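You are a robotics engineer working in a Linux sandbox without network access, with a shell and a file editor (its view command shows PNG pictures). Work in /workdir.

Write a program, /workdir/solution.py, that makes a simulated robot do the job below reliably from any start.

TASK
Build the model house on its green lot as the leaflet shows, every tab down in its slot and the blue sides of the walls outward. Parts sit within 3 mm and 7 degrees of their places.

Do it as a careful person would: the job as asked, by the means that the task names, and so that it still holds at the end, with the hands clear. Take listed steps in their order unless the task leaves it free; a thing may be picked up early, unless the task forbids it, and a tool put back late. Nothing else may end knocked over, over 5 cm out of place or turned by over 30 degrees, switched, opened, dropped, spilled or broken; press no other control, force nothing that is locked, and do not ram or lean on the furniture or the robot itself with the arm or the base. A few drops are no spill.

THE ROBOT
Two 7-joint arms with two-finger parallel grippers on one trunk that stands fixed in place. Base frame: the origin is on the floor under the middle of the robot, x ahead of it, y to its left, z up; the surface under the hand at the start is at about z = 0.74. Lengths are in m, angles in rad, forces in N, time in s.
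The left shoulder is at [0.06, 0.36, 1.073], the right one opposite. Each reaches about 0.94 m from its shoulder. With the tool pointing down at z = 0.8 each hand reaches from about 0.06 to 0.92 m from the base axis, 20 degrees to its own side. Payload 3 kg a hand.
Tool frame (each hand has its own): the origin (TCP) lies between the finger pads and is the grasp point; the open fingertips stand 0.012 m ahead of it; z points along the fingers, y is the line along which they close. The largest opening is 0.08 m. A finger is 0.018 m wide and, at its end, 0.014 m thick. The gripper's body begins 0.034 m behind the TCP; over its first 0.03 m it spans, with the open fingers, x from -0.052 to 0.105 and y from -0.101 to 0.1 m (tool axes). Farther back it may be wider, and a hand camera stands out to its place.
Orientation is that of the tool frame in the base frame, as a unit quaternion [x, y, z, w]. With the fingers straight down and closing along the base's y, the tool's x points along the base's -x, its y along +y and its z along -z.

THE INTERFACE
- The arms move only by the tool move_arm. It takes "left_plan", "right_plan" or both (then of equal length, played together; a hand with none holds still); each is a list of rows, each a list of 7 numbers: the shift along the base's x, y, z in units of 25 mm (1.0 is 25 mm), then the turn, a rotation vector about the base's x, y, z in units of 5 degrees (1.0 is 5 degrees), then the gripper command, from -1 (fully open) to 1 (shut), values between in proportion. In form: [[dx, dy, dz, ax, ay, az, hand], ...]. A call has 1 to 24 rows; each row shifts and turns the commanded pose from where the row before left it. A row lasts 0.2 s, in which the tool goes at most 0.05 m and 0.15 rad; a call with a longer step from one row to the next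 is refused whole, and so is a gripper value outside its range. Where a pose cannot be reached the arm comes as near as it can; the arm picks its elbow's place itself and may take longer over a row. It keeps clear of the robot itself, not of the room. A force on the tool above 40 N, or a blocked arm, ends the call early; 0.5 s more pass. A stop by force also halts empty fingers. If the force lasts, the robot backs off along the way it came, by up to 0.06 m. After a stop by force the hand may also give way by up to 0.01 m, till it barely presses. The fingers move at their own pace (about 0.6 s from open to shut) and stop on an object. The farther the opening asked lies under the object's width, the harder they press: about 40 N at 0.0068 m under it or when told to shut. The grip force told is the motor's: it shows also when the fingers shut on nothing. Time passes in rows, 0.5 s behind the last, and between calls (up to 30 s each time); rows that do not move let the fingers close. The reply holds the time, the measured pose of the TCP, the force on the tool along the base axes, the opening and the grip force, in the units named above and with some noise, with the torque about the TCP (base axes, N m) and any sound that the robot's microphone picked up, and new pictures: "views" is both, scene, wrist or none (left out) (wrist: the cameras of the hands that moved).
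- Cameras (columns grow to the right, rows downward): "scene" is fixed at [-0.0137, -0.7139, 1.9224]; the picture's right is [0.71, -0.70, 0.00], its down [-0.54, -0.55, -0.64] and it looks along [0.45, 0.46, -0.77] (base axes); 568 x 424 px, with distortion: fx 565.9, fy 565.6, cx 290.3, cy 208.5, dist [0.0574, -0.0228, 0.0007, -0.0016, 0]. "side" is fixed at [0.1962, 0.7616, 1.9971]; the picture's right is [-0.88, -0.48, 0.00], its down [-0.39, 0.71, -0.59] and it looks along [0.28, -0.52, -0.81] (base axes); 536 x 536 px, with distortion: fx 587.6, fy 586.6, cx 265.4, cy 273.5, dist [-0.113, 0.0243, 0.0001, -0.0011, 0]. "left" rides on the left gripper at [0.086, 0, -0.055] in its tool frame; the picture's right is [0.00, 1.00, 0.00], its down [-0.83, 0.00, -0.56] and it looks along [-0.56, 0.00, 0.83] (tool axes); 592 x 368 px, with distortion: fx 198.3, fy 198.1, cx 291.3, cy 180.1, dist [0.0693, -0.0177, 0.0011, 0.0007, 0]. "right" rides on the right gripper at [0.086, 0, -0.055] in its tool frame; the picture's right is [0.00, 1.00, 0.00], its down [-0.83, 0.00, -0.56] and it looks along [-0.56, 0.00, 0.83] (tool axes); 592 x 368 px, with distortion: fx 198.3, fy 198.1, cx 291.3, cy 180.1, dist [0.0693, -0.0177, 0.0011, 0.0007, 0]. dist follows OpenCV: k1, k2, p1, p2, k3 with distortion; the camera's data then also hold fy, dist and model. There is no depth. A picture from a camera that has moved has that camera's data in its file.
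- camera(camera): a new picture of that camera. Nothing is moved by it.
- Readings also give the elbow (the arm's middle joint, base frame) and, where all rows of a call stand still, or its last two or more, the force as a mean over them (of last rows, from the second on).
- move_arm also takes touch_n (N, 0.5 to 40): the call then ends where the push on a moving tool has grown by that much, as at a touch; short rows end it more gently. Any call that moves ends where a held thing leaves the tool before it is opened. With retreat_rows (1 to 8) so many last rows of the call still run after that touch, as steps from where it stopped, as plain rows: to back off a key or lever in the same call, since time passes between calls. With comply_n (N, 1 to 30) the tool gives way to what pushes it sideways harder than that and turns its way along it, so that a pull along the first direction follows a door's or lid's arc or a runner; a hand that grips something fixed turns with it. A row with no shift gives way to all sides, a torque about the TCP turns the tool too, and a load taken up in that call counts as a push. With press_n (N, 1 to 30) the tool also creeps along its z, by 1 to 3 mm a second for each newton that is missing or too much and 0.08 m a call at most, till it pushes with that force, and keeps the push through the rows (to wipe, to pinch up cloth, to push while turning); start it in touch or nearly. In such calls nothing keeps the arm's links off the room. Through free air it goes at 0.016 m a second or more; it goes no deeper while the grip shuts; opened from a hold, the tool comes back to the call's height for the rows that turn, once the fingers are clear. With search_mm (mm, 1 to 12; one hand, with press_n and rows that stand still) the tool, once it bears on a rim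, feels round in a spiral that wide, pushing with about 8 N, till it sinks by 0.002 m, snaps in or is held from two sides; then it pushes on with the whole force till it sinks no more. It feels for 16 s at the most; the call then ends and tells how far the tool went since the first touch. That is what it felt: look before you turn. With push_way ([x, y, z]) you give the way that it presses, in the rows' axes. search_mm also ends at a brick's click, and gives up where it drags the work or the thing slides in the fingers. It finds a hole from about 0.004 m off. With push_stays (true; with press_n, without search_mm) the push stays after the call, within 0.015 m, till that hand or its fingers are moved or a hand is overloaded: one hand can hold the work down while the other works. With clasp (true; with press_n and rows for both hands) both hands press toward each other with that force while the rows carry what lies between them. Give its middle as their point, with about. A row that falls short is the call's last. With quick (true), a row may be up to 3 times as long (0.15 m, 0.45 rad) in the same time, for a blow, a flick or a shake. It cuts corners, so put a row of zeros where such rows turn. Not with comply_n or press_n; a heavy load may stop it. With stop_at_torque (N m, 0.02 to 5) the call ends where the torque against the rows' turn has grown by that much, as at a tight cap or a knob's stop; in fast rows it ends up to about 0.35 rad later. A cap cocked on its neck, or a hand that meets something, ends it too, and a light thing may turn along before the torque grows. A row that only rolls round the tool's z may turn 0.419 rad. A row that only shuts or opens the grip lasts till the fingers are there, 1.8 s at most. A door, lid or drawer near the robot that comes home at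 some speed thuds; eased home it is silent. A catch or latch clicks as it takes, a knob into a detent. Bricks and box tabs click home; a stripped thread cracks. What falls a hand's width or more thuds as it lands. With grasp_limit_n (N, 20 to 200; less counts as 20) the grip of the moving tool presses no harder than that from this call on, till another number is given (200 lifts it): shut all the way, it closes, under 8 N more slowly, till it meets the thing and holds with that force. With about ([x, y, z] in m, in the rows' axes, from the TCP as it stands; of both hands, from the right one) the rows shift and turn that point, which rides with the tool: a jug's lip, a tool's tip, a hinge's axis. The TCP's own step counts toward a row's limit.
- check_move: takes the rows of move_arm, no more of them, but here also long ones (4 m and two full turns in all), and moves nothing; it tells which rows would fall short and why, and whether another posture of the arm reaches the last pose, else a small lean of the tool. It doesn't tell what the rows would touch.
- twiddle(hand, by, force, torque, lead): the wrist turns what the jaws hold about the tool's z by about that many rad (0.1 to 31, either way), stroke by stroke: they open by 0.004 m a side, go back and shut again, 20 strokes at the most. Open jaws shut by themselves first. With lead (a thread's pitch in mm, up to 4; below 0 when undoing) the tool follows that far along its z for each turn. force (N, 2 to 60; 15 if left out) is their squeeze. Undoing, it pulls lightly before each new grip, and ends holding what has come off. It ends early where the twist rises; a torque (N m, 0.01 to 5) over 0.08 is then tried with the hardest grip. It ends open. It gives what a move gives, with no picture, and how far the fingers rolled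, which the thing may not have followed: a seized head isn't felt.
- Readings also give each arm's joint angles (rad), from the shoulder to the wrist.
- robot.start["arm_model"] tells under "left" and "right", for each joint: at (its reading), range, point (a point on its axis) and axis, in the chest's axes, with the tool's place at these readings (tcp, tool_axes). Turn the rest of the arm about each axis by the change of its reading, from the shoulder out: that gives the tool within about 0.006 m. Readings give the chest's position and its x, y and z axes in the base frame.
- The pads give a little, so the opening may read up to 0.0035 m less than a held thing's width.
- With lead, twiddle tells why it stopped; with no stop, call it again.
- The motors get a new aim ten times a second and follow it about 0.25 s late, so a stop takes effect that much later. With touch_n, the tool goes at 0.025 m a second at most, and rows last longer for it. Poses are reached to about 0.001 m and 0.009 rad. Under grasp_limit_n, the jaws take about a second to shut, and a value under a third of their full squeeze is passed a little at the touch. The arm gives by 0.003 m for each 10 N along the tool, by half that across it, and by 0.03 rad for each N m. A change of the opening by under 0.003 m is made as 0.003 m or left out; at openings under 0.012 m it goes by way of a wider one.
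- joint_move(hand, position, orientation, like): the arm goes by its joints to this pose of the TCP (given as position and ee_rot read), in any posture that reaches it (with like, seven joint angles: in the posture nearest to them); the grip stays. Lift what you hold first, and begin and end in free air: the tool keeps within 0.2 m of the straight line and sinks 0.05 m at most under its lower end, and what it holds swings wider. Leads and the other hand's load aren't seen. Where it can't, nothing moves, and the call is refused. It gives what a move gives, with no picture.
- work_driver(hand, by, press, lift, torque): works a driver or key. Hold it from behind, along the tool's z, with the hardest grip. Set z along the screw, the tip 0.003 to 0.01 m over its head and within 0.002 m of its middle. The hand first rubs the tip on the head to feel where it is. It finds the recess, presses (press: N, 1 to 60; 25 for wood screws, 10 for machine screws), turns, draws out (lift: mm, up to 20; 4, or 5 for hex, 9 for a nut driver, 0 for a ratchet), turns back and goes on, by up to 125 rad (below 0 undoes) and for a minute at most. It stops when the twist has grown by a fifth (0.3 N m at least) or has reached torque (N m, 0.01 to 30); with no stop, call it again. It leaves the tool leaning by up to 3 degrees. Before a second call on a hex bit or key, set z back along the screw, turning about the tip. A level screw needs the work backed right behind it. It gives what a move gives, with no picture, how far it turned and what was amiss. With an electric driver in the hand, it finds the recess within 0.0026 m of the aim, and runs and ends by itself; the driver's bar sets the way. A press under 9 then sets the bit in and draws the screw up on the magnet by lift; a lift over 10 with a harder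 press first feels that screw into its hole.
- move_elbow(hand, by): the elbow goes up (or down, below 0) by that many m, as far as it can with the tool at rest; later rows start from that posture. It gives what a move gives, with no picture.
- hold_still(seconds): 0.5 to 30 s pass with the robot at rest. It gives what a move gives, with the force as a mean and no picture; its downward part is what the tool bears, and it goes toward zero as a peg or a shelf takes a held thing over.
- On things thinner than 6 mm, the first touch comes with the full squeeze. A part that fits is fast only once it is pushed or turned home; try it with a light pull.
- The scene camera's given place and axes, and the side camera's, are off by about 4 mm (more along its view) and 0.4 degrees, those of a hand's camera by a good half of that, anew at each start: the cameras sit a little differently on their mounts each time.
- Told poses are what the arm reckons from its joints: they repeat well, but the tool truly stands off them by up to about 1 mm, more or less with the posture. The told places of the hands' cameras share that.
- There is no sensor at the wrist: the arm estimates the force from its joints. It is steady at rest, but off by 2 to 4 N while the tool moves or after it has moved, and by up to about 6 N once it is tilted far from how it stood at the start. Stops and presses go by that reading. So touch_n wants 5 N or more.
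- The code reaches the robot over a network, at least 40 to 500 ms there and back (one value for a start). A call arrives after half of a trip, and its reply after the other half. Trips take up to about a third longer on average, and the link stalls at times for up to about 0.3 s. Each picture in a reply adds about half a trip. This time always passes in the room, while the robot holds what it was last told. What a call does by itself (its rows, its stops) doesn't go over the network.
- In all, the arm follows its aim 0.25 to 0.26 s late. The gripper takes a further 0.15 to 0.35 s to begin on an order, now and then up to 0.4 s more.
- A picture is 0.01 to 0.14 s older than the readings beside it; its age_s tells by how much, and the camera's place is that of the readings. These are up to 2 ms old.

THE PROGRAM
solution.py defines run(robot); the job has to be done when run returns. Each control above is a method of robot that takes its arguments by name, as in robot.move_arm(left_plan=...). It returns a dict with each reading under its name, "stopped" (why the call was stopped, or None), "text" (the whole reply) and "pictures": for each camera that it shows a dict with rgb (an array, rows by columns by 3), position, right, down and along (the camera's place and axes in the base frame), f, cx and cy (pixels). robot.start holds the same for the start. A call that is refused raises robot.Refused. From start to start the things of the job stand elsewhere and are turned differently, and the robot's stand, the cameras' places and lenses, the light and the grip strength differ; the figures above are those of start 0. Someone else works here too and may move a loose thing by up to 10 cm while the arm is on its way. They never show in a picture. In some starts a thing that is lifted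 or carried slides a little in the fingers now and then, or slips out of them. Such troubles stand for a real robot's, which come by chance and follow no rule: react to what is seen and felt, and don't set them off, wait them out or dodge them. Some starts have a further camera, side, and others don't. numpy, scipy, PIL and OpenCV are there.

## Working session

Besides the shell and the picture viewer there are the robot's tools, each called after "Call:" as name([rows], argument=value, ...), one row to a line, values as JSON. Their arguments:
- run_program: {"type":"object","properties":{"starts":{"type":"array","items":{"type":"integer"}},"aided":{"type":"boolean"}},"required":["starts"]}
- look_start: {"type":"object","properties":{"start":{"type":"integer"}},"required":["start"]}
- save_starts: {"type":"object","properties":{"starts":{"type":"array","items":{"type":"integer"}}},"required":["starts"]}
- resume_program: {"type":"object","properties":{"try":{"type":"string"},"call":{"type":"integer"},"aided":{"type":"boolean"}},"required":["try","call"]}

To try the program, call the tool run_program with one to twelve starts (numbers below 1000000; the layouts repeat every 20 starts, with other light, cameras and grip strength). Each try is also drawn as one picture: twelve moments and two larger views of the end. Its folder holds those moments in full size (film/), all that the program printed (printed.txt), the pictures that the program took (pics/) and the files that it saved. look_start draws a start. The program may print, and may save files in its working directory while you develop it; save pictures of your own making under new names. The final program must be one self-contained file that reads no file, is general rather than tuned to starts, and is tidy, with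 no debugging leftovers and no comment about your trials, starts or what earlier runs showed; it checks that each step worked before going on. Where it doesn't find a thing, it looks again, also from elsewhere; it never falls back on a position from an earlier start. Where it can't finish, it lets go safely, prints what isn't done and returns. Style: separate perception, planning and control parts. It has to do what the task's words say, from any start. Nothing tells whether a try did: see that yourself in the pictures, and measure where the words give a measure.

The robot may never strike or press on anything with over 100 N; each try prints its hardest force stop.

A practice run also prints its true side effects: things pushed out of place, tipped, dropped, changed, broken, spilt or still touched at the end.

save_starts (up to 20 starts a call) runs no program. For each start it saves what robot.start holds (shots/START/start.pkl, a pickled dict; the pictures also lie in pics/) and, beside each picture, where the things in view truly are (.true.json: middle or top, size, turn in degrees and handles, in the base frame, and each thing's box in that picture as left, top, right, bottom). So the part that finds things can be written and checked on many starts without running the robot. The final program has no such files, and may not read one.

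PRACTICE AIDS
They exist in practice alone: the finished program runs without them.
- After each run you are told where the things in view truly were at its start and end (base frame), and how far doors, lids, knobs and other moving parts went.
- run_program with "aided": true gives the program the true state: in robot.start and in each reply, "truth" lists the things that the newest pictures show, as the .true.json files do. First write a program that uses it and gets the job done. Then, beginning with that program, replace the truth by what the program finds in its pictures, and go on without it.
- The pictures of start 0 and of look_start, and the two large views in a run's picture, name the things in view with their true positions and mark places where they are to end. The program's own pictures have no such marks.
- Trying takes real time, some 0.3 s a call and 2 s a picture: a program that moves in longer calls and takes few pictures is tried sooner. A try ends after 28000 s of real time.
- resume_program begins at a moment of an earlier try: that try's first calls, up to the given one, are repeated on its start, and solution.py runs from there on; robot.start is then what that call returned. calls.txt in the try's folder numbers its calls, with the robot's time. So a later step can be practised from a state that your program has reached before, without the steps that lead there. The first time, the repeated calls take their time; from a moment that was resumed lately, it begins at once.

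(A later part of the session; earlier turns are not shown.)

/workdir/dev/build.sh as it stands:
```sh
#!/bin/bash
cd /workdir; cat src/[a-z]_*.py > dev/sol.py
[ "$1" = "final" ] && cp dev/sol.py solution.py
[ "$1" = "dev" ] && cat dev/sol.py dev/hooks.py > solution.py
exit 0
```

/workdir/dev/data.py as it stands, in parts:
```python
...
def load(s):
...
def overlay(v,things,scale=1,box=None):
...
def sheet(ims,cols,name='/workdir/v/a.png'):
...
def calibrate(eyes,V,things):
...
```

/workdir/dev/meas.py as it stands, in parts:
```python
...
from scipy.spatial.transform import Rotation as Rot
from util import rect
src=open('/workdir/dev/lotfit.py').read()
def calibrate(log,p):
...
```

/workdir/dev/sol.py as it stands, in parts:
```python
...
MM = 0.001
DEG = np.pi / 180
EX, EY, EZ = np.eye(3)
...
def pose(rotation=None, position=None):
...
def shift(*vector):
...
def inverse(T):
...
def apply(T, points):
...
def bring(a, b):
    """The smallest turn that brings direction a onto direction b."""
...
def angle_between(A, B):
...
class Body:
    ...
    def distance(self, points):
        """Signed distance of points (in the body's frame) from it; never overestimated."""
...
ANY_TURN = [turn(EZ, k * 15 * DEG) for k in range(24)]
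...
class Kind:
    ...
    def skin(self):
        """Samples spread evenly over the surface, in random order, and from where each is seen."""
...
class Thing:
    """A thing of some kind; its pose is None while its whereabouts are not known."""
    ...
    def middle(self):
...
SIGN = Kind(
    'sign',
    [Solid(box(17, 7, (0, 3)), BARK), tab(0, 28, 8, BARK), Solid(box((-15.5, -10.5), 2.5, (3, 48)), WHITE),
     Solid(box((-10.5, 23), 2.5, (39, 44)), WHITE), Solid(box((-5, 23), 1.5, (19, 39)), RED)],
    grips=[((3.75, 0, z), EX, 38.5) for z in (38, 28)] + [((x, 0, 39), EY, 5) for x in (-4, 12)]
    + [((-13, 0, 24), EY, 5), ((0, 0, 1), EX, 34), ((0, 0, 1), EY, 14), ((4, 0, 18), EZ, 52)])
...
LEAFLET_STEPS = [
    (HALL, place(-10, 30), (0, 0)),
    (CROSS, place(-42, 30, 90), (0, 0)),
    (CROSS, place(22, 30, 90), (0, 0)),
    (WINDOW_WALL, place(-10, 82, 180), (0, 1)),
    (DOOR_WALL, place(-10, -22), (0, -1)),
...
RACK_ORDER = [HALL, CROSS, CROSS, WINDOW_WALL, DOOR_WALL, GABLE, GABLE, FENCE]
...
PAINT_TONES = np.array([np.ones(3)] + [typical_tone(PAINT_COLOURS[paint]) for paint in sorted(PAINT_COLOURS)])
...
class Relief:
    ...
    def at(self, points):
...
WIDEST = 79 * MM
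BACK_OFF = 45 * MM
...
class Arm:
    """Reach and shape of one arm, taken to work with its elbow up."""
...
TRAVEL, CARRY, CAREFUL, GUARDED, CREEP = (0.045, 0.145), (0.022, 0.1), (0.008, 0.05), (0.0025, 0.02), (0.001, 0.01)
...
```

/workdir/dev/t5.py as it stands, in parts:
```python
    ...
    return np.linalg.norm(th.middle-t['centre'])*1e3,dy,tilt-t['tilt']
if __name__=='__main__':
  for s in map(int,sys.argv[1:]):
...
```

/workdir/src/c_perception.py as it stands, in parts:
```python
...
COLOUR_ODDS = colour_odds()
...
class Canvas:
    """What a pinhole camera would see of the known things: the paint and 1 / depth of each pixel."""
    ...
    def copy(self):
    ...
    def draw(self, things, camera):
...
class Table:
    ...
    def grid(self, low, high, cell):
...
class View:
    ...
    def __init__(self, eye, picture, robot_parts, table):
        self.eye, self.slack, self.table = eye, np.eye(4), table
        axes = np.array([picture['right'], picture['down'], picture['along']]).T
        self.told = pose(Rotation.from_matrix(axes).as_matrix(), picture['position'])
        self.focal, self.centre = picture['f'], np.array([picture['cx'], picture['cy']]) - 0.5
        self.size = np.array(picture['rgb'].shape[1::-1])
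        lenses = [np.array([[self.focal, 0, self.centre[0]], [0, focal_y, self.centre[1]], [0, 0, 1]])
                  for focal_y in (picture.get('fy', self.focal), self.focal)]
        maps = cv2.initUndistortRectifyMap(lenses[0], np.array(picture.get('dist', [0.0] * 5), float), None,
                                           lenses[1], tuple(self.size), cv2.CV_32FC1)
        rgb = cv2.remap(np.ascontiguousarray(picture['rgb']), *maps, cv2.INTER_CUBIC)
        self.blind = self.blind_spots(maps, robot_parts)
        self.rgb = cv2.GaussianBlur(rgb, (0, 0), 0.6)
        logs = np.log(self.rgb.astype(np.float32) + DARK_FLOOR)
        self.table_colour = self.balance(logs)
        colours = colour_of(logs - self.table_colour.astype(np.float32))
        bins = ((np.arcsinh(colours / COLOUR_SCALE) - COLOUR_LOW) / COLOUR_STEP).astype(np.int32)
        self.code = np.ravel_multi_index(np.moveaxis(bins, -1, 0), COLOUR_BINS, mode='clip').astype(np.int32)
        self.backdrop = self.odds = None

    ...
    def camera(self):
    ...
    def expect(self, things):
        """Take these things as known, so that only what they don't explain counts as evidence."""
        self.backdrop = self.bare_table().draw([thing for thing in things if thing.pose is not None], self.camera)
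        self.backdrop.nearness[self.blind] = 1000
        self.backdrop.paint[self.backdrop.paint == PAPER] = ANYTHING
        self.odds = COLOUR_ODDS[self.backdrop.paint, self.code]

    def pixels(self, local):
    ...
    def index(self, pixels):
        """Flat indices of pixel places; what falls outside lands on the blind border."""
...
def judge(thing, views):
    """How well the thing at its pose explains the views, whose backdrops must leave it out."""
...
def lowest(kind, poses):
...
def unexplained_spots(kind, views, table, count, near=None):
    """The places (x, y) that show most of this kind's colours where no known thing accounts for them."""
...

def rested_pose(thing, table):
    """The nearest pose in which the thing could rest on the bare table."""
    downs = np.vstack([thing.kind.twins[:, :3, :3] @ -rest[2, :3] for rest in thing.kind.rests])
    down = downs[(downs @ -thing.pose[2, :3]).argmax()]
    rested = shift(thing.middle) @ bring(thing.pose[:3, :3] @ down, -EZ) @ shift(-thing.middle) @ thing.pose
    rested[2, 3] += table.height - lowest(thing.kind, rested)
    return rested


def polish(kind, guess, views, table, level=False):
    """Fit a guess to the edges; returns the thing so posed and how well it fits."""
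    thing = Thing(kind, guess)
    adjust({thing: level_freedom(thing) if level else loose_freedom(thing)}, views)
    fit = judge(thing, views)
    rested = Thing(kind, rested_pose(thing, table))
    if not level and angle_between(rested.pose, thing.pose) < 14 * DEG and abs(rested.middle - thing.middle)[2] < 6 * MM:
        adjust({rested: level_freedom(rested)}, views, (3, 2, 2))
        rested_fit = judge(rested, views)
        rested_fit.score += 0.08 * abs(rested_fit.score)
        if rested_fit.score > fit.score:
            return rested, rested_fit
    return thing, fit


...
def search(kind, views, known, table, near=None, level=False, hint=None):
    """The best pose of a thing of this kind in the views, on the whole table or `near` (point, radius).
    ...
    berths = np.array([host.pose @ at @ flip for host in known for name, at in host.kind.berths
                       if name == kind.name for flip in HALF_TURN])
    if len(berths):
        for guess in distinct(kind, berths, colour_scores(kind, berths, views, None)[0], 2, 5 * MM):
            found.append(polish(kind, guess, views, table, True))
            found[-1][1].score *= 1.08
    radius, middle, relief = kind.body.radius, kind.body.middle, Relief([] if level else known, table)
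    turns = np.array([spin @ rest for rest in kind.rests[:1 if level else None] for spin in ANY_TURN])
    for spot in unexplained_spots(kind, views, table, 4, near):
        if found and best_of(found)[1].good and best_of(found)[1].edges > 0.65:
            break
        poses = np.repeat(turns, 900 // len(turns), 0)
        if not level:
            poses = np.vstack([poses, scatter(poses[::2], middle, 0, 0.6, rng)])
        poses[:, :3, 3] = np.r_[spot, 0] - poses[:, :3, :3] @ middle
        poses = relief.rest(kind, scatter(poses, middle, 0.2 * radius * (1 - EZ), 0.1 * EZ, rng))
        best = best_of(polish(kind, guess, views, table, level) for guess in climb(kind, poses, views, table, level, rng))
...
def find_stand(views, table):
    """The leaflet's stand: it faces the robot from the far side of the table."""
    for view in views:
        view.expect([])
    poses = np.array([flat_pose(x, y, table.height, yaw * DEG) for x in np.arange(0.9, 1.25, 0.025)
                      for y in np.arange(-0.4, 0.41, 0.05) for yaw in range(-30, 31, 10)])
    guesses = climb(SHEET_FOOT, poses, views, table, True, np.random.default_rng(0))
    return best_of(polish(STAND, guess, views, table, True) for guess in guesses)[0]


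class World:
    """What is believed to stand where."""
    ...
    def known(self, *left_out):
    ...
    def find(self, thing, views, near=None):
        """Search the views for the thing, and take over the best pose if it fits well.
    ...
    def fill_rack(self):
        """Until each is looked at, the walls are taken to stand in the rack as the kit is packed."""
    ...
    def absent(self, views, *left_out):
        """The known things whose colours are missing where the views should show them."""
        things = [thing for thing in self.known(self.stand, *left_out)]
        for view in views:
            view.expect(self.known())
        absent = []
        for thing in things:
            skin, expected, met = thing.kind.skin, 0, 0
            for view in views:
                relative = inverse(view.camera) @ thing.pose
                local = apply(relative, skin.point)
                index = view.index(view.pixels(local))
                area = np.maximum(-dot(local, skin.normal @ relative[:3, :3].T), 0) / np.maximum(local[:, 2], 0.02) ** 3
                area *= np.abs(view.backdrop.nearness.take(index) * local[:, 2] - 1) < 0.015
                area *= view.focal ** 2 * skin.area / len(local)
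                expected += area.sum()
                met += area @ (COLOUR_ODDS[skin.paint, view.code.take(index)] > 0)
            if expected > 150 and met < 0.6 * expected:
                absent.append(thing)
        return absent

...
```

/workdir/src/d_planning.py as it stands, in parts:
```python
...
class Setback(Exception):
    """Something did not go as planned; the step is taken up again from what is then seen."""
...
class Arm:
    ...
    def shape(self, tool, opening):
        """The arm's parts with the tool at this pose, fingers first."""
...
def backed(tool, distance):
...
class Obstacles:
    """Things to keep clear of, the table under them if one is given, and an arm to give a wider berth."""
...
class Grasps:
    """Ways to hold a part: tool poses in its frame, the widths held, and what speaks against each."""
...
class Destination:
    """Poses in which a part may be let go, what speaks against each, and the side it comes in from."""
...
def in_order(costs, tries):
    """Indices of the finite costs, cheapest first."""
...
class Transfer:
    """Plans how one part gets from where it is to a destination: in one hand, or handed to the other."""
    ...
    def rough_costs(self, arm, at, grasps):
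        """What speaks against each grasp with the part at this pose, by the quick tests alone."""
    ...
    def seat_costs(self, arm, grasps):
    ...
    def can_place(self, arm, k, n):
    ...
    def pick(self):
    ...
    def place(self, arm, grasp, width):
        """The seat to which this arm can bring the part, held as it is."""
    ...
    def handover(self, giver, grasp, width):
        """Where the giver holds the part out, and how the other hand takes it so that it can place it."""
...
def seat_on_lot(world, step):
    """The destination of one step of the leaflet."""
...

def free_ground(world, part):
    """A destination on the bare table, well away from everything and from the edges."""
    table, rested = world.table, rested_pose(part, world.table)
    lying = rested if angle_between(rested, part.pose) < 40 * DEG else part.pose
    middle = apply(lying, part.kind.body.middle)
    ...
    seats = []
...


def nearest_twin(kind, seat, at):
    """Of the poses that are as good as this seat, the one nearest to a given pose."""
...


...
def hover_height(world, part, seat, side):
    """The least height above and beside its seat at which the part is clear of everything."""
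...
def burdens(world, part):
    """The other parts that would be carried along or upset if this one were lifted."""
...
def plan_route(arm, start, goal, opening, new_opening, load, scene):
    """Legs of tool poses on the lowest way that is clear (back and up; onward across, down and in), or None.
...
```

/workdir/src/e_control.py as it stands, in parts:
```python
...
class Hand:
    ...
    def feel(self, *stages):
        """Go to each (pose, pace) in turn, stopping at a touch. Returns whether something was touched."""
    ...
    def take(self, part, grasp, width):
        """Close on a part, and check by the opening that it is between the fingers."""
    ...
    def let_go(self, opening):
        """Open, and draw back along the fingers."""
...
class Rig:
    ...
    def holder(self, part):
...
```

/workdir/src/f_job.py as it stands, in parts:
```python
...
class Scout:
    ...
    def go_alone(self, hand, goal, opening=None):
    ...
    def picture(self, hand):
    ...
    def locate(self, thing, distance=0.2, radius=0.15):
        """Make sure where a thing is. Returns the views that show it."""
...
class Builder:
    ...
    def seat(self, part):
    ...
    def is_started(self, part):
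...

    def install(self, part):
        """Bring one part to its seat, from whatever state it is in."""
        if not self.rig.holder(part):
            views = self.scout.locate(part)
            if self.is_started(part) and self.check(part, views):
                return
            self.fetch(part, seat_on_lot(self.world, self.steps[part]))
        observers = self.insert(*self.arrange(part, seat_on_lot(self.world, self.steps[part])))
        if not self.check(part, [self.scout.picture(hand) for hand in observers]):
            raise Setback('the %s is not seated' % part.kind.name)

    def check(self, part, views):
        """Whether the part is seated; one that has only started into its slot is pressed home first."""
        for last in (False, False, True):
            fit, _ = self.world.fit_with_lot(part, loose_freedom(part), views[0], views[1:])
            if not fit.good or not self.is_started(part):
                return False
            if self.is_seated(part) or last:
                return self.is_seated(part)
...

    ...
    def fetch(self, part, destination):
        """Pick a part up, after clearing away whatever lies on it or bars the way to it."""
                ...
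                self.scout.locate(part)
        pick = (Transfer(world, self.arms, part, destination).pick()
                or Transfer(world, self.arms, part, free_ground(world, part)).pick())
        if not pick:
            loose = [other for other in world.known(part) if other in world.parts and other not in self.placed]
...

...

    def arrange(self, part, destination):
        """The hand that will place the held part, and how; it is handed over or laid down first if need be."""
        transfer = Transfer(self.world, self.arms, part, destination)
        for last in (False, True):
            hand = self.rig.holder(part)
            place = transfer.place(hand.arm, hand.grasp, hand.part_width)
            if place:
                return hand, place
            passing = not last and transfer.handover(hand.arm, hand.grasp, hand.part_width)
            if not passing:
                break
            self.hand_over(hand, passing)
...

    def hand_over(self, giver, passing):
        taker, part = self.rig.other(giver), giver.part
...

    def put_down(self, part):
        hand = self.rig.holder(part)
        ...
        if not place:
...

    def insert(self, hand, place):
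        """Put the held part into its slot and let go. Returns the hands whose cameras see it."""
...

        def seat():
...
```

```bash
cd /workdir && df -h . | tail -1; ls runs/007_start0/pics | head -8; head -5 runs/007_start0/calls.txt | cut -c1-300; cat runs/007_start0/pics/$(ls runs/007_start0/pics | grep json | sed -n 6p) | cut -c1-900; dev/build.sh; cat > dev/mkworld.py <<'EOF'
from data import *
import copyreg
for s in map(int,sys.argv[1:]):
    eyes,V,things=load(s); w=World(); t0=time.time(); w.table=V[0].table; S=V[:8]
    w.stand.pose=find_stand(S,w.table)
    r=[w.find(b,S)[0] for b in w.bases]
    w.calibrate(S); w.fill_rack()
    for p in sorted((p for p in w.parts if p.kind not in RACK_ORDER),key=lambda p:-p.kind.skin.area):
        ok=w.find(p,S)[0]
        if not ok: ok=w.find(p,V)[0]; print(' retry',p.kind.name,ok)
    w.calibrate(V[:14])
    print(s,r,[t.kind.name for t in w.absent(V[:8])],round(time.time()-t0),w.table.height.round(4))
    pickle.dump(([t.pose for t in [w.stand,*w.bases,*w.parts]],vars(w.table)),open(f'/workdir/dev/world{s}.pkl','wb'))
EOF
cat dev/par.sh; cd dev; ./par.sh mkworld.py 0 1 2 3 4 5 6 7 8 9 10 11
```

```text
/dev/vda        252G  2.1G   80G   3% /
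000_left.json
000_left.png
000_right.json
000_right.png
000_scene.json
000_scene.png
000_side.json
000_side.png
1 1.6 s move_arm
2 3.8 s move_arm
3 6.1 s move_arm
4 8.2 s move_arm
5 11.2 s move_arm
{"position": [0.4208, -0.1991, 1.0995], "right": [0.0029, 1.0, -0.0007], "down": [0.8825, -0.0023, 0.4702], "along": [0.4702, -0.002, -0.8825], "f": 198.3, "cx": 291.3, "cy": 180.1, "fy": 198.1, "dist": [0.0693, -0.0177, 0.0011, 0.0007, 0], "model": "radial", "age_s": 0.041}
#!/bin/bash
# par.sh script args... : splits args over 2 procs
export OMP_NUM_THREADS=1 OPENBLAS_NUM_THREADS=1
s=$1; shift; a=("$@"); n=$(( (${#a[@]}+1)/2 ))
python $s ${a[@]:0:$n} > /tmp/a.txt 2>&1 & python $s ${a[@]:$n} > /tmp/b.txt 2>&1; wait; cat /tmp/a.txt /tmp/b.txt
Traceback (most recent call last):
  File "/workdir/dev/mkworld.py", line 6, in <module>
    r=[w.find(b,S)[0] for b in w.bases]
       ~~~~~~^^^^^
  File "/workdir/dev/sol.py", line 1104, in find
    found = search(thing.kind, views, self.known(thing, *self.riders(thing)), self.table, near, level, thing.pose)
  File "/workdir/dev/sol.py", line 1035, in search
    view.expect(known)
    ~~~~~~~~~~~^^^^^^^
  File "/workdir/dev/sol.py", line 721, in expect
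    self.backdrop = self.bare_table().draw([thing for thing in things if thing.pose is not None], self.camera)
                    ~~~~~~~~~~~~~~~~~~~~~~^^^^^^^^^^^^^^^^^^^^^^^^^^^^^^^^^^^^^^^^^^^^^^^^^^^^^^^^^^^^^^^^^^^^
  File "/workdir/dev/sol.py", line 590, in draw
    relative = inverse(camera) @ thing.pose
               ~~~~~~~~~~~~~~~~^~~~~~~~~~~~
ValueError: matmul: Input operand 1 does not have enough dimensions (has 0, gufunc core with signature (n?,k),(k,m?)->(n?,m?) requires 1)
Traceback (most recent call last):
  File "/workdir/dev/mkworld.py", line 6, in <module>
    r=[w.find(b,S)[0] for b in w.bases]
       ~~~~~~^^^^^
  File "/workdir/dev/sol.py", line 1104, in find
    found = search(thing.kind, views, self.known(thing, *self.riders(thing)), self.table, near, level, thing.pose)
  File "/workdir/dev/sol.py", line 1035, in search
    view.expect(known)
    ~~~~~~~~~~~^^^^^^^
  File "/workdir/dev/sol.py", line 721, in expect
    self.backdrop = self.bare_table().draw([thing for thing in things if thing.pose is not None], self.camera)
                    ~~~~~~~~~~~~~~~~~~~~~~^^^^^^^^^^^^^^^^^^^^^^^^^^^^^^^^^^^^^^^^^^^^^^^^^^^^^^^^^^^^^^^^^^^^
  File "/workdir/dev/sol.py", line 590, in draw
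    relative = inverse(camera) @ thing.pose
               ~~~~~~~~~~~~~~~~^~~~~~~~~~~~
ValueError: matmul: Input operand 1 does not have enough dimensions (has 0, gufunc core with signature (n?,k),(k,m?)->(n?,m?) requires 1)
```

```bash
cd /workdir && sed -i 's/    return best_of(polish(STAND, guess, views, table, True) for guess in guesses)\[0\]$/    return best_of(polish(STAND, guess, views, table, True) for guess in guesses)[0].pose/' src/c_perception.py && dev/build.sh && cd dev && ./par.sh mkworld.py 0 1 2 3 4 5 6 7 8 9 10 11
```

```text
0 [np.True_, np.True_, np.True_] [] 13 0.7403
 retry sign False
1 [np.True_, np.True_, np.True_] ['fence'] 27 0.7409
2 [np.True_, np.True_, np.True_] [] 11 0.7403
3 [np.True_, np.True_, np.True_] [] 12 0.7392
 retry sign False
4 [np.True_, np.True_, np.True_] ['fence'] 24 0.7407
5 [np.True_, np.True_, np.True_] ['fence'] 11 0.7397
6 [np.True_, np.True_, np.True_] [] 12 0.7405
7 [np.True_, np.True_, np.True_] [] 13 0.7401
 retry chimney True
8 [np.True_, np.True_, np.True_] [] 18 0.7405
9 [np.True_, np.True_, np.True_] [] 14 0.7407
 retry sign False
10 [np.True_, np.True_, np.True_] [] 22 0.7393
11 [np.True_, np.True_, np.True_] ['fence'] 10 0.7405
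```

```bash
cd /workdir/dev && cat >> data.py <<'EOF'
def load_world(s):
    P,T=pickle.load(open(f'/workdir/dev/world{s}.pkl','rb')); w=World(); vars(w.table).update(T)
    for t,p in zip([w.stand,*w.bases,*w.parts],P): t.pose=p
    return w
EOF
cat > t7.py <<'EOF'
from data import *
ims=[]
for s in (1,4,10):
    eyes,V,things=load(s); w=load_world(s)
    for v in V: v.table=w.table
    w.calibrate(V[:14])
    tr=things[14]; print(tr.truth, w.table.low, w.table.high)
    sv=[v for v in V if 'sign' in v.tag]
    th,f=search(SIGN,sv,w.known(),w.table,(tr.middle,.1)); print(f,(th.middle-tr.middle)*1e3)
    th2,f=search(SIGN,V[:8],w.known(),w.table); print(f,(th2.middle-tr.middle)*1e3)
    print(judge(tr,V[:8]))
    for v in sv: ims.append(overlay(v,[th],4,(tr.middle,(400,400))))
    v=min(V[:8],key=lambda v:np.linalg.norm(v.camera[:3,3]+[.1,0,0]-tr.middle)); ims.append(overlay(v,[th2],4,(tr.middle,(400,400))))
sheet(ims,3)
EOF
OMP_NUM_THREADS=1 python t7.py
```

```text
{'name': 'model yard sign', 'centre': [0.49, -0.453, 0.768], 'size': [0.04, 0.014, 0.056], 'yaw': -26.0, 'tilt': 0, 'foot_top_z': [0.74, 0.796]} [ 0.25 -0.64] [1.1  0.64]
namespace(score=np.float64(1992.8488082252861), covered=np.float64(1589.8328857421875), colour=np.float64(2.1440569580059323), edges=np.float64(0.6625431323193443), good=np.True_) [ 0.29 -0.44 -0.1 ]
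namespace(score=np.float64(396.4823045137866), covered=np.float64(1263.9416046142578), colour=np.float64(0.8140254114277699), edges=np.float64(0.48859218675109445), good=np.False_) [109.56 778.98  23.4 ]
namespace(score=np.float64(672.9866405601043), covered=np.float64(778.0562438964844), colour=np.float64(1.397479258666297), edges=np.float64(0.67516389006234), good=np.True_)
{'name': 'model yard sign', 'centre': [0.402, -0.372, 0.768], 'size': [0.04, 0.014, 0.056], 'yaw': 39.0, 'tilt': 0, 'foot_top_z': [0.74, 0.796]} [ 0.25 -0.6 ] [1.1  0.69]
namespace(score=np.float64(1729.206703314478), covered=np.float64(1481.80126953125), colour=np.float64(1.812989726595027), edges=np.float64(0.6834861905172392), good=np.True_) [-0.06  0.25 -0.45]
namespace(score=np.float64(200.8204726221051), covered=np.float64(769.0161361694336), colour=np.float64(0.3614531024857286), edges=np.float64(0.5505800189226293), good=np.False_) [154.33 709.31  15.96]
namespace(score=np.float64(1160.6617681890043), covered=np.float64(1045.3659973144531), colour=np.float64(1.7752655537498914), edges=np.float64(0.6985582222485768), good=np.True_)
{'name': 'model yard sign', 'centre': [0.446, -0.427, 0.768], 'size': [0.04, 0.014, 0.056], 'yaw': -179.0, 'tilt': 0, 'foot_top_z': [0.74, 0.796]} [ 0.25 -0.64] [1.1  0.64]
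namespace(score=np.float64(1909.2083196733072), covered=np.float64(1500.6897583007812), colour=np.float64(1.8991560724782277), edges=np.float64(0.7007128332840847), good=np.True_) [-0.86  0.32 -2.06]
namespace(score=np.float64(1205.1552080383099), covered=np.float64(908.9315185546875), colour=np.float64(1.5528913672327584), edges=np.float64(0.803661058388996), good=np.True_) [-0.86  0.01 -2.1 ]
namespace(score=np.float64(612.138664460219), covered=np.float64(923.6279296875), colour=np.float64(1.2387537154589525), edges=np.float64(0.6173868027324098), good=np.True_)
```

View /workdir/v/a.png

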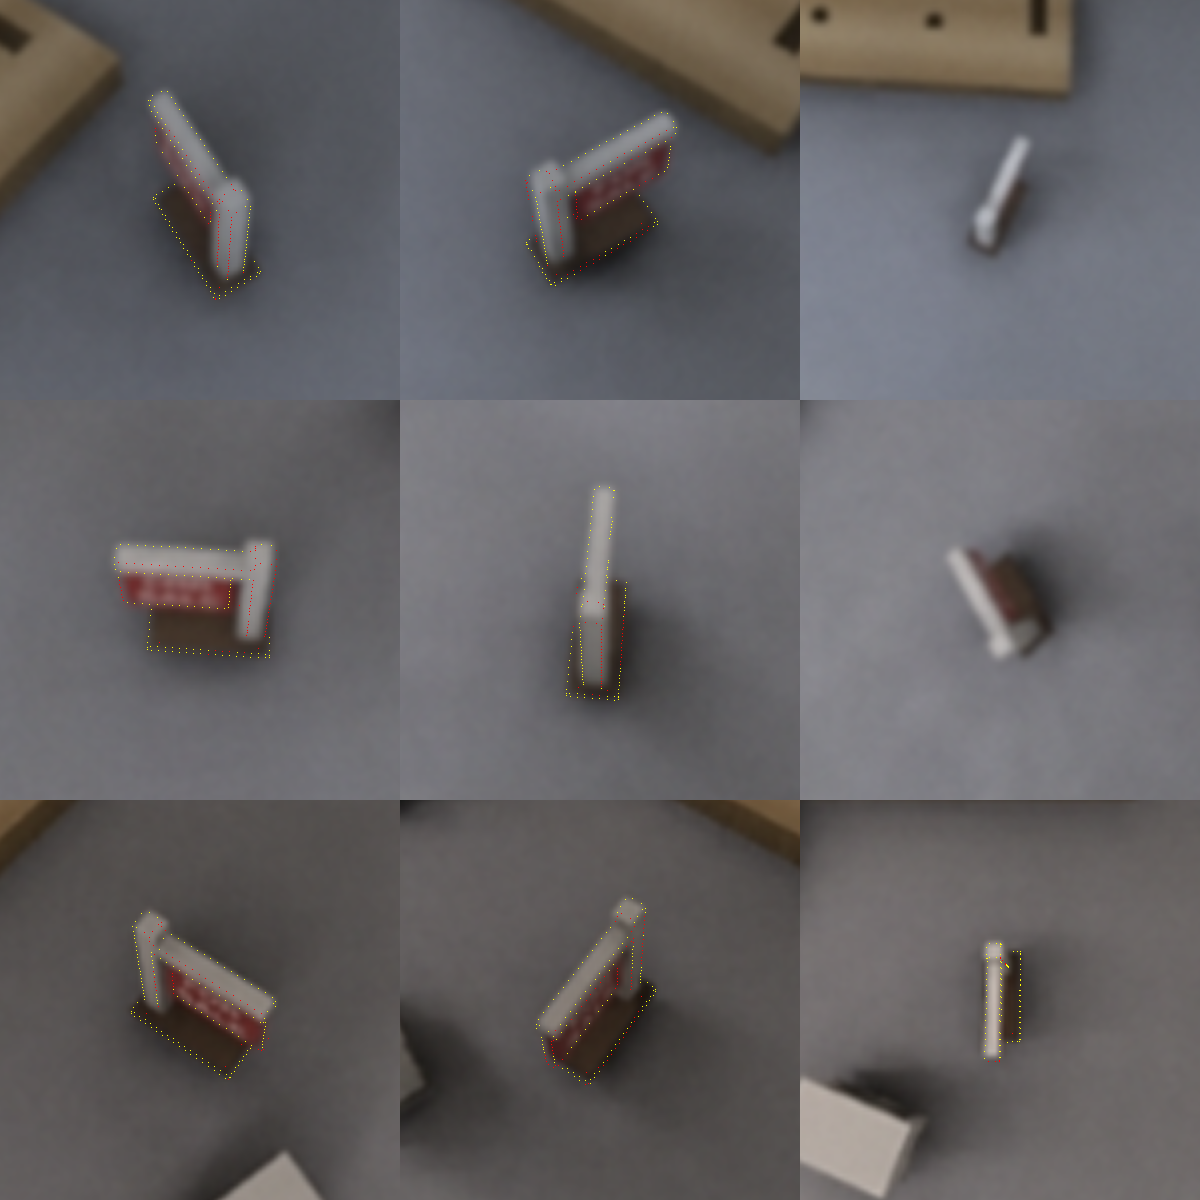

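```bash
cd /workdir && python - <<'EOF'
p='src/c_perception.py'; s=open(p).read()
s=s.replace('''        self.odds = COLOUR_ODDS[self.backdrop.paint, self.code]
''','''        nearby = [grow(self.backdrop.paint, np.ones((5, 5), np.uint8)) for grow in (cv2.dilate, cv2.erode)]
        self.inland = nearby[0] == nearby[1]
        self.odds = np.max([COLOUR_ODDS[paint, self.code] - doubt
                            for paint, doubt in zip([self.backdrop.paint, *nearby], (0, 0.7, 0.7))], 0)
''')
s=s.replace("self.backdrop = self.odds = None","self.backdrop = self.inland = self.odds = None")
s=s.replace("unexplained_spots(kind, views, table, 4, near):","unexplained_spots(kind, views, table, 4 if near else 9, near):")
s=s.replace('''                area *= np.abs(view.backdrop.nearness.take(index) * local[:, 2] - 1) < 0.015
''','''                area *= view.inland.take(index) & (np.abs(view.backdrop.nearness.take(index) * local[:, 2] - 1) < 0.015)
''')
s=s.replace("if expected > 150 and met < 0.6 * expected:","if expected > 60 and met < 0.6 * expected:")
open(p,'w').write(s)
EOF
dev/build.sh && cd dev && ./par.sh mkworld.py 0 1 2 3 4 5 6 7 8 9 10 11
```

```text
0 [np.True_, np.True_, np.True_] [] 11 0.7403
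1 [np.True_, np.True_, np.True_] [] 21 0.7409
2 [np.True_, np.True_, np.True_] [] 10 0.7403
3 [np.True_, np.True_, np.True_] [] 13 0.7392
4 [np.True_, np.True_, np.True_] [] 21 0.7407
5 [np.True_, np.True_, np.True_] [] 11 0.7397
6 [np.True_, np.True_, np.True_] [] 11 0.7404
7 [np.True_, np.True_, np.True_] [] 18 0.74
 retry chimney True
8 [np.True_, np.True_, np.True_] [] 25 0.7405
9 [np.True_, np.True_, np.True_] [] 18 0.7407
10 [np.True_, np.True_, np.True_] [] 13 0.7392
11 [np.True_, np.True_, np.True_] ['fence'] 10 0.7405
```

```bash
cd /workdir/dev && cat > t8.py <<'EOF'
from data import *
st=pickle.load(open('/workdir/shots/0/start.pkl','rb'))
def desc(T): return 'tilt%2.0f'%(np.arccos(-T[2,2])/DEG)
for s in map(int,sys.argv[1:]):
    w=load_world(s); arms=[Arm(h,st) for h in('left','right')]; out=[]
    for part,step in zip(w.parts,LEAFLET_STEPS):
        t0=time.time(); d=seat_on_lot(w,step); msg=part.kind.name[:6]
        b=burdens(w,part)
        for o in b:
            tr=Transfer(w,arms,o,free_ground(w,o)); pk=tr.pick(); msg+=' burden:%s:%s'%(o.kind.name,bool(pk))
            if pk: o.pose=tr.place(pk.arm,pk.grasp,pk.width).seat
        tr=Transfer(w,arms,part,d); pk=tr.pick()
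        if not pk: out.append(msg+' NOPICK %.0fs'%(time.time()-t0)); part.pose=d.seats[0]; continue
        arm,grasp,width=pk.arm,pk.grasp,pk.width; other=arms[arm is arms[0]]
        msg+=' %s %s g%s o%.0f c%.1f'%(arm.name[0],desc(part.pose@grasp),(grasp[:3,3]*1e3).round().astype(int),pk.opening*1e3,pk.cost)
        if not plan_route(arm,arm.parking,backed(part.pose@grasp,BACK_OFF),WIDEST,pk.opening,None,Obstacles(w.known(),w.table,other.parked)): msg+=' NOROUTE0'
        pl=tr.place(arm,grasp,width); at=shift(0,0,.014)@part.pose@grasp
        if not pl:
            h=tr.handover(arm,grasp,width)
            if not h: out.append(msg+' NOHAND'); part.pose=d.seats[0]; continue
            if not plan_route(arm,at,h.giver_tool,width,width,Thing(part.kind,inverse(grasp)),Obstacles(w.known(part),w.table,other.parked)): msg+=' NOROUTE1'
            part.pose=h.giver_tool@inverse(grasp); at=part.pose@h.grasp
            if not plan_route(other,other.parking,backed(at,BACK_OFF),WIDEST,h.opening,None,Obstacles(w.known()+arm.shape(h.giver_tool,width),w.table)): msg+=' NOROUTE2'
            msg+=' HAND %s/%s z%.2f'%(desc(h.giver_tool),desc(at),at[2,3])
            if not plan_route(arm,backed(h.giver_tool,BACK_OFF),arm.parking,h.release,h.release,None,Obstacles(w.known()+other.shape(at,width),w.table)): msg+=' NOROUTE3'
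            arm,other,grasp,width=other,arm,h.grasp,h.width; pl=tr.place(arm,grasp,width)
        hh=hover_height(w,part,pl.seat,d.side); hov=shift(d.side)@pl.seat@shift(0,0,hh)
        r=plan_route(arm,at,hov@grasp,width,width,Thing(part.kind,inverse(grasp)),Obstacles(w.known(part),w.table,other.parked))
        msg+=' -> %s k%d c%.1f h%.0f'%(desc(pl.seat@grasp),pl.index,pl.cost,hh*1e3)+(' z%.0f'%(1e3*(r.onward[0][0][2,3]-.74)) if r else ' NOROUTE4')
        part.pose=pl.seat if not part.kind.leans else d.seats[0]
        out.append(msg+' %.1fs'%(time.time()-t0))
    print(s,'\n  '.join(out))
EOF
./par.sh t8.py 0 2
```

```text
0 hall w l tilt 1 g[ 0  0 46] o15 c0.1 -> tilt 0 k0 c0.3 h22 z96 0.3s
  cross  l tilt 1 g[19  0 46] o15 c0.1 -> tilt 0 k1 c0.3 h62 z156 0.3s
  cross  l tilt15 g[20  0 50] o15 c0.1 -> tilt15 k1 c0.4 h62 z160 0.3s
  window l tilt 1 g[ 0  0 57] o22 c0.0 -> tilt 0 k0 c0.3 h22 z146 0.3s
  door w l tilt15 g[55  0 49] o15 c0.1 -> tilt15 k0 c0.2 h22 z159 0.6s
  gable l tilt15 g[ 0  0 75] o15 c0.1 -> tilt15 k0 c0.2 h22 z184 0.3s
  gable l tilt 1 g[ 0  0 75] o22 c0.0 -> tilt 0 k0 c0.1 h22 z123 0.2s
  porch r tilt 0 g[ 0 -5 41] o58 c0.0 -> tilt 0 k0 c0.2 h22 z162 0.4s
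  chimne l tilt 0 g[ 0  0 96] o40 c0.0 -> tilt 0 k1 c0.1 h22 z225 0.3s
  roof r tilt 0 g[ 0  0 97] o30 c0.0 -> tilt 0 k0 c0.1 h42 z200 0.3s
  cherry l tilt 0 g[ 0  0 39] o58 c0.0 -> tilt 0 k6 c0.1 h22 z120 0.5s
  cypres r tilt 4 g[ 4  1 36] o35 c1.3 HAND tilt10/tilt72 z0.87 -> tilt15 k20 c0.8 h22 z131 5.5s
  cypres r tilt 4 g[ 3  2 36] o35 c1.1 HAND tilt10/tilt72 z0.87 -> tilt15 k20 c0.8 h22 z191 4.1s
  sign r tilt 0 g[ 4  0 28] o54 c0.0 -> tilt 0 k0 c0.3 h22 z69 0.3s
  fence l tilt 1 g[ 0  0 29] o21 c0.0 -> tilt 7 k3 c2.0 h22 z177 0.5s
2 hall w l tilt 0 g[ 0  0 46] o15 c0.1 -> tilt 0 k1 c0.1 h22 z98 0.3s
  cross  l tilt 0 g[19  0 46] o15 c0.1 -> tilt 0 k0 c0.1 h62 z158 0.3s
  cross  l tilt15 g[20  0 50] o15 c0.1 -> tilt15 k0 c0.5 h62 z162 0.3s
  window l tilt15 g[ 1  0 53] o22 c0.2 -> tilt15 k0 c0.2 h22 z165 0.4s
  door w l tilt 0 g[55  0 53] o15 c0.1 -> tilt 0 k0 c0.4 h22 z145 0.6s
  gable l tilt 0 g[ 0  0 75] o15 c0.1 -> tilt 0 k0 c0.5 h22 z187 0.3s
  gable l tilt 0 g[ 0  0 75] o22 c0.0 -> tilt 0 k0 c0.1 h22 z186 0.2s
  porch NOPICK 2s
  chimne l tilt 0 g[ 0  0 96] o40 c0.0 -> tilt 0 k1 c0.1 h22 z226 0.3s
  roof burden:cypress:True r tilt 1 g[ 0  0 97] o30 c0.0 -> tilt 0 k0 c0.1 h42 z203 1.0s
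  cherry l tilt 0 g[ 0  0 39] o58 c0.0 -> tilt 0 k14 c0.3 h22 z201 0.4s
  cypres l tilt15 g[ 4  0 35] o35 c1.4 HAND tilt24/tilt67 z0.87 -> tilt15 k23 c1.0 h22 z172 8.4s
  cypres r tilt 7 g[ 0  0 26] o35 c0.8 HAND tilt10/tilt85 z0.87 -> tilt15 k23 c1.0 h22 z212 4.3s
  sign NOPICK 0s
  fence l tilt 0 g[ 0  0 29] o21 c0.0 -> tilt 7 k3 c2.0 h22 z80 0.5s
```

```bash
cd /workdir/dev && cat > top.py <<'EOF'
from data import *
def top(w,extra=(),res=1.5*MM):
    cam=shift(.65,0,20.74)@pose(np.array([[0,-1,0],[-1,0,0],[0,0,-1.]]).T)
    c=Canvas((20/res,np.array([.75/res,.45/res])),np.zeros((int(.85/res),int(1.5/res)),np.uint8),np.full((int(.85/res),int(1.5/res)),.01)).draw([*w.known(),*extra],cam)
    im=(PAINT_TONES[c.paint]*140).clip(0,255).astype(np.uint8)[:,:,::-1].copy(); im[(c.paint==0)&(c.nearness>.02)]=(60,60,200)
    e=np.abs(cv2.Laplacian(1/c.nearness.clip(1/20.),cv2.CV_64F))>.004; im[e]=0
    return im
if __name__=='__main__':
    ims=[]
    for s in map(int,sys.argv[1:]):
        w=load_world(s); ims.append(top(w)); cv2.putText(ims[-1],str(s),(5,25),0,1,(0,0,255),2)
        for p in w.parts[7:14]: print(s,p.kind.name,p.middle.round(3),p.pose[:3,2].round(2))
    sheet(ims,1)
EOF
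python top.py 2
```

```text
2 porch [ 0.54 -0.41  0.77] [-0.  0.  1.]
2 chimney [ 0.62 -0.11  0.8 ] [-0.  0.  1.]
2 roof [ 0.78 -0.21  0.77] [-0.01  0.    1.  ]
2 cherry tree [ 0.52 -0.18  0.77] [-0.  0.  1.]
2 cypress [ 0.69 -0.16  0.76] [ 0.98 -0.02  0.2 ]
2 cypress [ 0.55 -0.31  0.75] [-0.91  0.39 -0.15]
2 sign [ 0.73 -0.39  0.77] [-0.  0.  1.]
```

View /workdir/v/a.png

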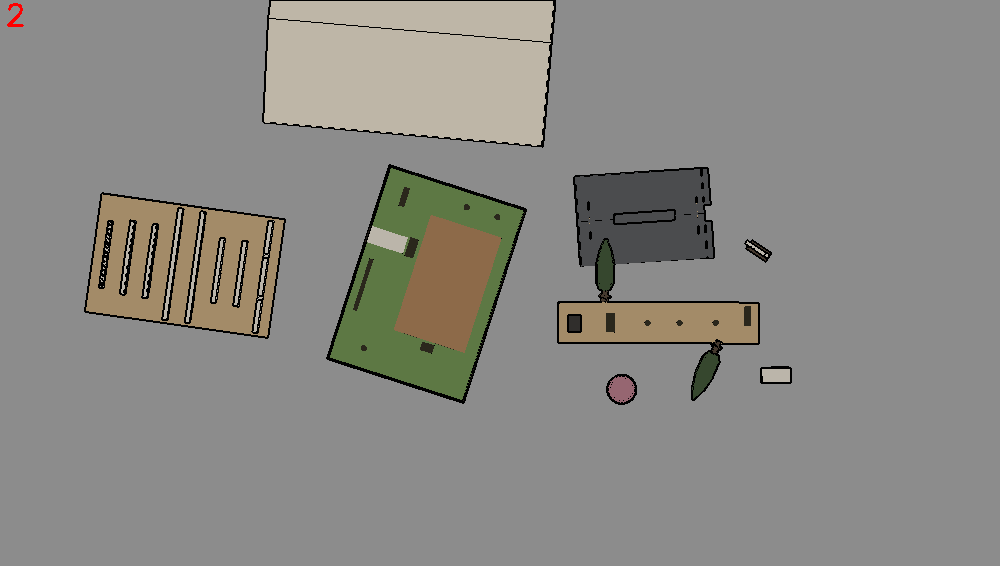

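```bash
cd /workdir && python - <<'EOF'
p='src/d_planning.py'; s=open(p).read()
old=s[s.index("def free_ground"):s.index("def nearest_twin")]
new='''def wobble(kind, rest):
    """What speaks against leaving a thing in this orientation: how easily it topples, and how far."""
    corners, weight = apply(rest, kind.body.corners), apply(rest, kind.skin.point.mean(0))
    heights = [apply(other, kind.skin.point.mean(0))[2] - lowest(kind, other) for other in (rest, *kind.rests)]
    foot = ConvexHull(corners[corners[:, 2] < corners[:, 2].min() + 0.5 * MM, :2], qhull_options='QJ').equations
    lean = np.arctan2(-(foot[:, :2] @ weight[:2] + foot[:, 2]).max(), heights[0])
    return (heights[0] - min(heights)) / (8 * MM) * np.exp(-lean / (4 * DEG))


def ground_poses(world, part, count):
    """Poses in which a part could lie on the bare table, away from everything and from the edges, and their costs."""
    table, kind = world.table, part.kind
    spots = table.grid((0.33, table.low[1] + 0.15), (0.76, table.high[1] - 0.15), 0.05).reshape(-1, 3)
    free = np.min([thing.kind.body.distance(apply(inverse(thing.pose), spots + 0.005 * EZ))
                   for thing in world.known(part)], 0) - kind.body.radius
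    costs = np.linalg.norm((spots - part.middle)[:, :2], axis=1) + 5 * np.exp(-free / 0.03)
    chosen = np.argsort(costs)[:count]
    poses, drawbacks = [], []
    for rest in kind.rests:
        rest = nearest_rest(kind, rest, part.pose)
        lying = np.array(ANY_TURN[::3]) @ shift(-apply(rest, kind.body.middle) * (1, 1, 0) - lowest(kind, rest) * EZ) @ rest
        poses += [shift(spots[k]) @ at for k in chosen for at in lying]
        drawbacks += [np.repeat(costs[chosen], len(lying)) + wobble(kind, rest)]
    return np.array(poses), np.concatenate(drawbacks)


def best_destination(poses, costs, count):
    chosen = [k for k, in in_order(costs, count)]
    return Destination(poses[chosen], costs[chosen]) if chosen else None


def free_ground(world, part):
    """Anywhere out of the way, lying much as it does now."""
    poses, costs = ground_poses(world, part, 6)
    return best_destination(poses, costs + 3 * np.linalg.norm(poses[:, 2, :3] - part.pose[2, :3], axis=1), 48)


def staging_ground(world, arms, part, destination):
    """Places on the table from which one hand can take the part straight to its destination."""
    onward, (poses, costs) = Transfer(world, arms, part, destination), ground_poses(world, part, 30)
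    grasps, onward_costs = onward.grasps, []
    for arm in arms:
        placing = onward.seat_costs(arm, grasps) + grasps.costs
        usable = list(itertools.islice((n for k, n in in_order(placing, 400) if onward.can_place(arm, k, n)), 40))
        if usable:
            some = Grasps(grasps.poses[usable], grasps.widths[usable], placing.min(0)[usable])
            onward_costs.append([(onward.rough_costs(arm, at, some) + some.costs).min() for at in poses])
    return best_destination(poses, costs + np.min(onward_costs, 0), 80) if onward_costs else None


'''
s=s.replace(old,new); open(p,'w').write(s)

p='src/c_perception.py'; s=open(p).read()
old=s[s.index("def rested_pose"):s.index("def polish")]
new='''def nearest_rest(kind, rest, at):
    """The orientation nearest to that of a pose in which the thing lies on the same side as in `rest`."""
    downs = kind.twins[:, :3, :3] @ -rest[2, :3]
    return bring(at[:3, :3] @ downs[(downs @ -at[2, :3]).argmax()], -EZ) @ pose(at[:3, :3])


def rested_pose(thing, table):
    """The nearest pose in which the thing could rest on the bare table."""
    kind = thing.kind
    rested = min((nearest_rest(kind, rest, thing.pose) for rest in kind.rests), key=lambda at: angle_between(at, thing.pose))
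    rested[:3, 3] = thing.middle - apply(rested, kind.body.middle)
    rested[2, 3] += table.height - lowest(kind, rested)
    return rested


'''
s=s.replace(old,new); open(p,'w').write(s)

p='src/f_job.py'; s=open(p).read()
s=s.replace('''        pick = (Transfer(world, self.arms, part, destination).pick()
                or Transfer(world, self.arms, part, free_ground(world, part)).pick())
''','''        pick = Transfer(world, self.arms, part, destination).pick()
        if not pick and (staging := staging_ground(world, self.arms, part, destination)):
            pick = Transfer(world, self.arms, part, staging).pick()
''')
old=s[s.index("    def arrange("):s.index("    def hand_over(")]
new='''    def arrange(self, part, destination):
        """How the held part gets to a destination, after a handover if it needs one; None if it cannot."""
        hand, transfer = self.rig.holder(part), Transfer(self.world, self.arms, part, destination)
        place = transfer.place(hand.arm, hand.grasp, hand.part_width)
        if not place and (passing := transfer.handover(hand.arm, hand.grasp, hand.part_width)):
            self.hand_over(hand, passing)
            hand = self.rig.holder(part)
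            place = transfer.place(hand.arm, hand.grasp, hand.part_width)
        return place

'''
s=s.replace(old,new)
old=s[s.index("    def put_down("):s.index("    def insert(")]
new='''    def put_down(self, part, destination=None):
        """Lay the held part on the table, if it can be at the given destination."""
        place = destination and self.arrange(part, destination) or self.arrange(part, free_ground(self.world, part))
        if not place:
            raise Setback('there is nowhere to put the %s down' % part.kind.name)
        hand = self.rig.holder(part)
        tool = place.seat @ hand.grasp
        self.scout.go_alone(hand, shift(0, 0, 0.025) @ tool)
        hand.feel((shift(0, 0, 8 * MM) @ tool, GUARDED), (shift(0, 0, -0.5 * MM) @ tool, CREEP))
        hand.let_go(place.opening)

'''
s=s.replace(old,new)
old=s[s.index("    def install("):s.index("    def check(")]
new='''    def install(self, part):
        """Bring one part to its seat, from whatever state it is in."""
        world = self.world
        if not self.rig.holder(part):
            views = self.scout.locate(part)
            if self.is_started(part) and self.check(part, views):
                return
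            self.fetch(part, seat_on_lot(world, self.steps[part]))
        destination = seat_on_lot(world, self.steps[part])
        place = self.arrange(part, destination)
        if not place:
            self.put_down(part, staging_ground(world, self.arms, part, destination))
            raise Setback('the %s has to be taken anew' % part.kind.name)
        watchers = self.insert(self.rig.holder(part), place)
        if not self.check(part, [self.scout.picture(hand) for hand in watchers]):
            raise Setback('the %s is not seated' % part.kind.name)

'''
s=s.replace(old,new); open(p,'w').write(s)

p='dev/t8.py'; s=open(p).read()
s=s.replace("""        if not pk: out.append""","""        if not pk and (sg:=staging_ground(w,arms,part,d)):
            t2=Transfer(w,arms,part,sg); pk=t2.pick()
            if pk:
                pl=t2.place(pk.arm,pk.grasp,pk.width); msg+=' RELAY %s %s'%(pk.arm.name[0],desc(part.pose@pk.grasp))
                if not pl:
                    h=t2.handover(pk.arm,pk.grasp,pk.width); pl=t2.place(arms[pk.arm is arms[0]],h.grasp,h.width); msg+=' H'
                part.pose=pl.seat; msg+=' %s'%part.middle.round(2)
                tr=Transfer(w,arms,part,d); pk=tr.pick()
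        if not pk: out.append""")
s=s.replace("    print(s,'\\n  '.join(out))","    print(s,'\\n  '.join(o for o in out if re.search('[A-Z]|burden|[3-9]\\.\\ds|c[1-9].*->|-> .*c[3-9]',o)))")
s="import re\n"+s
open(p,'w').write(s)
EOF
dev/build.sh; cd dev; ./par.sh t8.py 0 1 2 3 4 5 6 7 8 9 10 11
```

```text
/workdir/dev/t8.py:41: SyntaxWarning: invalid escape sequence '\.'
  print(s,'\n  '.join(o for o in out if re.search('[A-Z]|burden|[3-9]\.\ds|c[1-9].*->|-> .*c[3-9]',o)))
0 cypres r tilt 4 g[ 4  1 36] o35 c1.3 HAND tilt10/tilt72 z0.87 -> tilt15 k20 c0.8 h22 z131 5.7s
  cypres r tilt 4 g[ 3  2 36] o35 c1.1 HAND tilt10/tilt72 z0.87 -> tilt15 k20 c0.8 h22 z191 4.4s
1 cypres r tilt 4 g[ 4  1 36] o35 c1.3 HAND tilt24/tilt67 z0.88 -> tilt 0 k21 c0.1 h22 z137 3.7s
Traceback (most recent call last):
  File "/workdir/dev/t8.py", line 11, in <module>
    tr=Transfer(w,arms,o,free_ground(w,o)); pk=tr.pick(); msg+=' burden:%s:%s'%(o.kind.name,bool(pk))
                         ~~~~~~~~~~~^^^^^
  File "/workdir/dev/sol.py", line 1637, in free_ground
    poses, costs = ground_poses(world, part, 6)
                   ~~~~~~~~~~~~^^^^^^^^^^^^^^^^
  File "/workdir/dev/sol.py", line 1626, in ground_poses
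    drawbacks += [np.repeat(costs[chosen], len(lying)) + wobble(kind, rest)]
                                                         ~~~~~~^^^^^^^^^^^^
  File "/workdir/dev/sol.py", line 1608, in wobble
    foot = ConvexHull(corners[corners[:, 2] < corners[:, 2].min() + 0.5 * MM, :2], qhull_options='QJ').equations
           ~~~~~~~~~~^^^^^^^^^^^^^^^^^^^^^^^^^^^^^^^^^^^^^^^^^^^^^^^^^^^^^^^^^^^^^^^^^^^^^^^^^^^^^^^^^
  File "scipy/spatial/_qhull.pyx", line 2492, in scipy.spatial._qhull.ConvexHull.__init__
  File "scipy/spatial/_qhull.pyx", line 356, in scipy.spatial._qhull._Qhull.__init__
scipy.spatial._qhull.QhullError: QH6214 qhull input error: not enough points(2) to construct initial simplex (need 3)

While executing:  | qhull i QJ
Options selected for Qhull 2020.2.r 2020/08/31:
  run-id 132660412  incidence  _maxoutside  0

/workdir/dev/t8.py:41: SyntaxWarning: invalid escape sequence '\.'
  print(s,'\n  '.join(o for o in out if re.search('[A-Z]|burden|[3-9]\.\ds|c[1-9].*->|-> .*c[3-9]',o)))
/workdir/dev/t8.py:4: RuntimeWarning: invalid value encountered in arccos
  def desc(T): return 'tilt%2.0f'%(np.arccos(-T[2,2])/DEG)
6 cypres r tilt19 g[ 8  8 36] o35 c1.3 HAND tilt24/tilt67 z0.87 -> tilt 0 k21 c0.4 h22 z131 2.8s
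7 porch l tilt 0 g[ 0  5 41] o58 c1.1 -> tilt 0 k1 c0.1 h22 z143 1.1s
  cypres r tilt 4 g[ 0  4 36] o35 c1.0 HAND tilt24/tilt67 z0.88 -> tilt 0 k7 c0.1 h22 z211 2.5s
  cypres r tilt 4 g[ 4  1 36] o35 c0.8 HAND tilt24/tilt67 z0.88 -> tilt 0 k10 c0.4 h22 z191 5.1s
8 roof burden:cypress:True r tilt 0 g[ 0  0 97] o30 c0.0 -> tilt 0 k0 c0.0 h42 z203 0.8s
  cypres r tilt15 g[ 4  1 35] o35 c1.5 HAND tilt41/tilt73 z0.88 -> tilt 0 k21 c0.4 h22 z135 10.1s
9 cypres RELAY r tilt 4 H [0.33 0.06 0.79] r tilt 0 g[ 0  0 60] o42 c0.0 -> tilt 0 k5 c0.2 h22 z223 13.3s
  cypres r tilt15 g[ 3  2 25] o35 c1.1 HAND tilt24/tilt68 z0.87 NOROUTE3 -> tilt15 k20 c1.1 h22 z192 5.3s
  sign RELAY r tilt15 [ 0.43 -0.29  0.77] l tiltnan g[ 4  0 28] o54 c0.0 -> tilt 0 k0 c0.2 h22 z171 1.6s
10 porch l tilt15 g[ 0  5 41] o58 c0.0 NOROUTE0 -> tilt15 k1 c0.2 h22 z102 0.9s
  cypres r tilt 4 g[ 3  3 26] o35 c0.5 HAND tilt10/tilt72 z0.87 -> tilt15 k7 c1.2 h22 z139 3.1s
  cypres l tilt15 g[ 4  1 36] o35 c0.8 HAND tilt18/tilt74 z0.87 -> tilt15 k21 c0.7 h22 z131 12.0s
11 cherry r tilt60 g[-3  2 41] o58 c0.0 -> tilt60 k6 c4.8 h22 z111 2.1s
  cypres r tilt 4 g[ 4  1 36] o35 c0.5 HAND tilt10/tilt72 z0.87 -> tilt15 k21 c0.7 h22 z152 12.2s
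```

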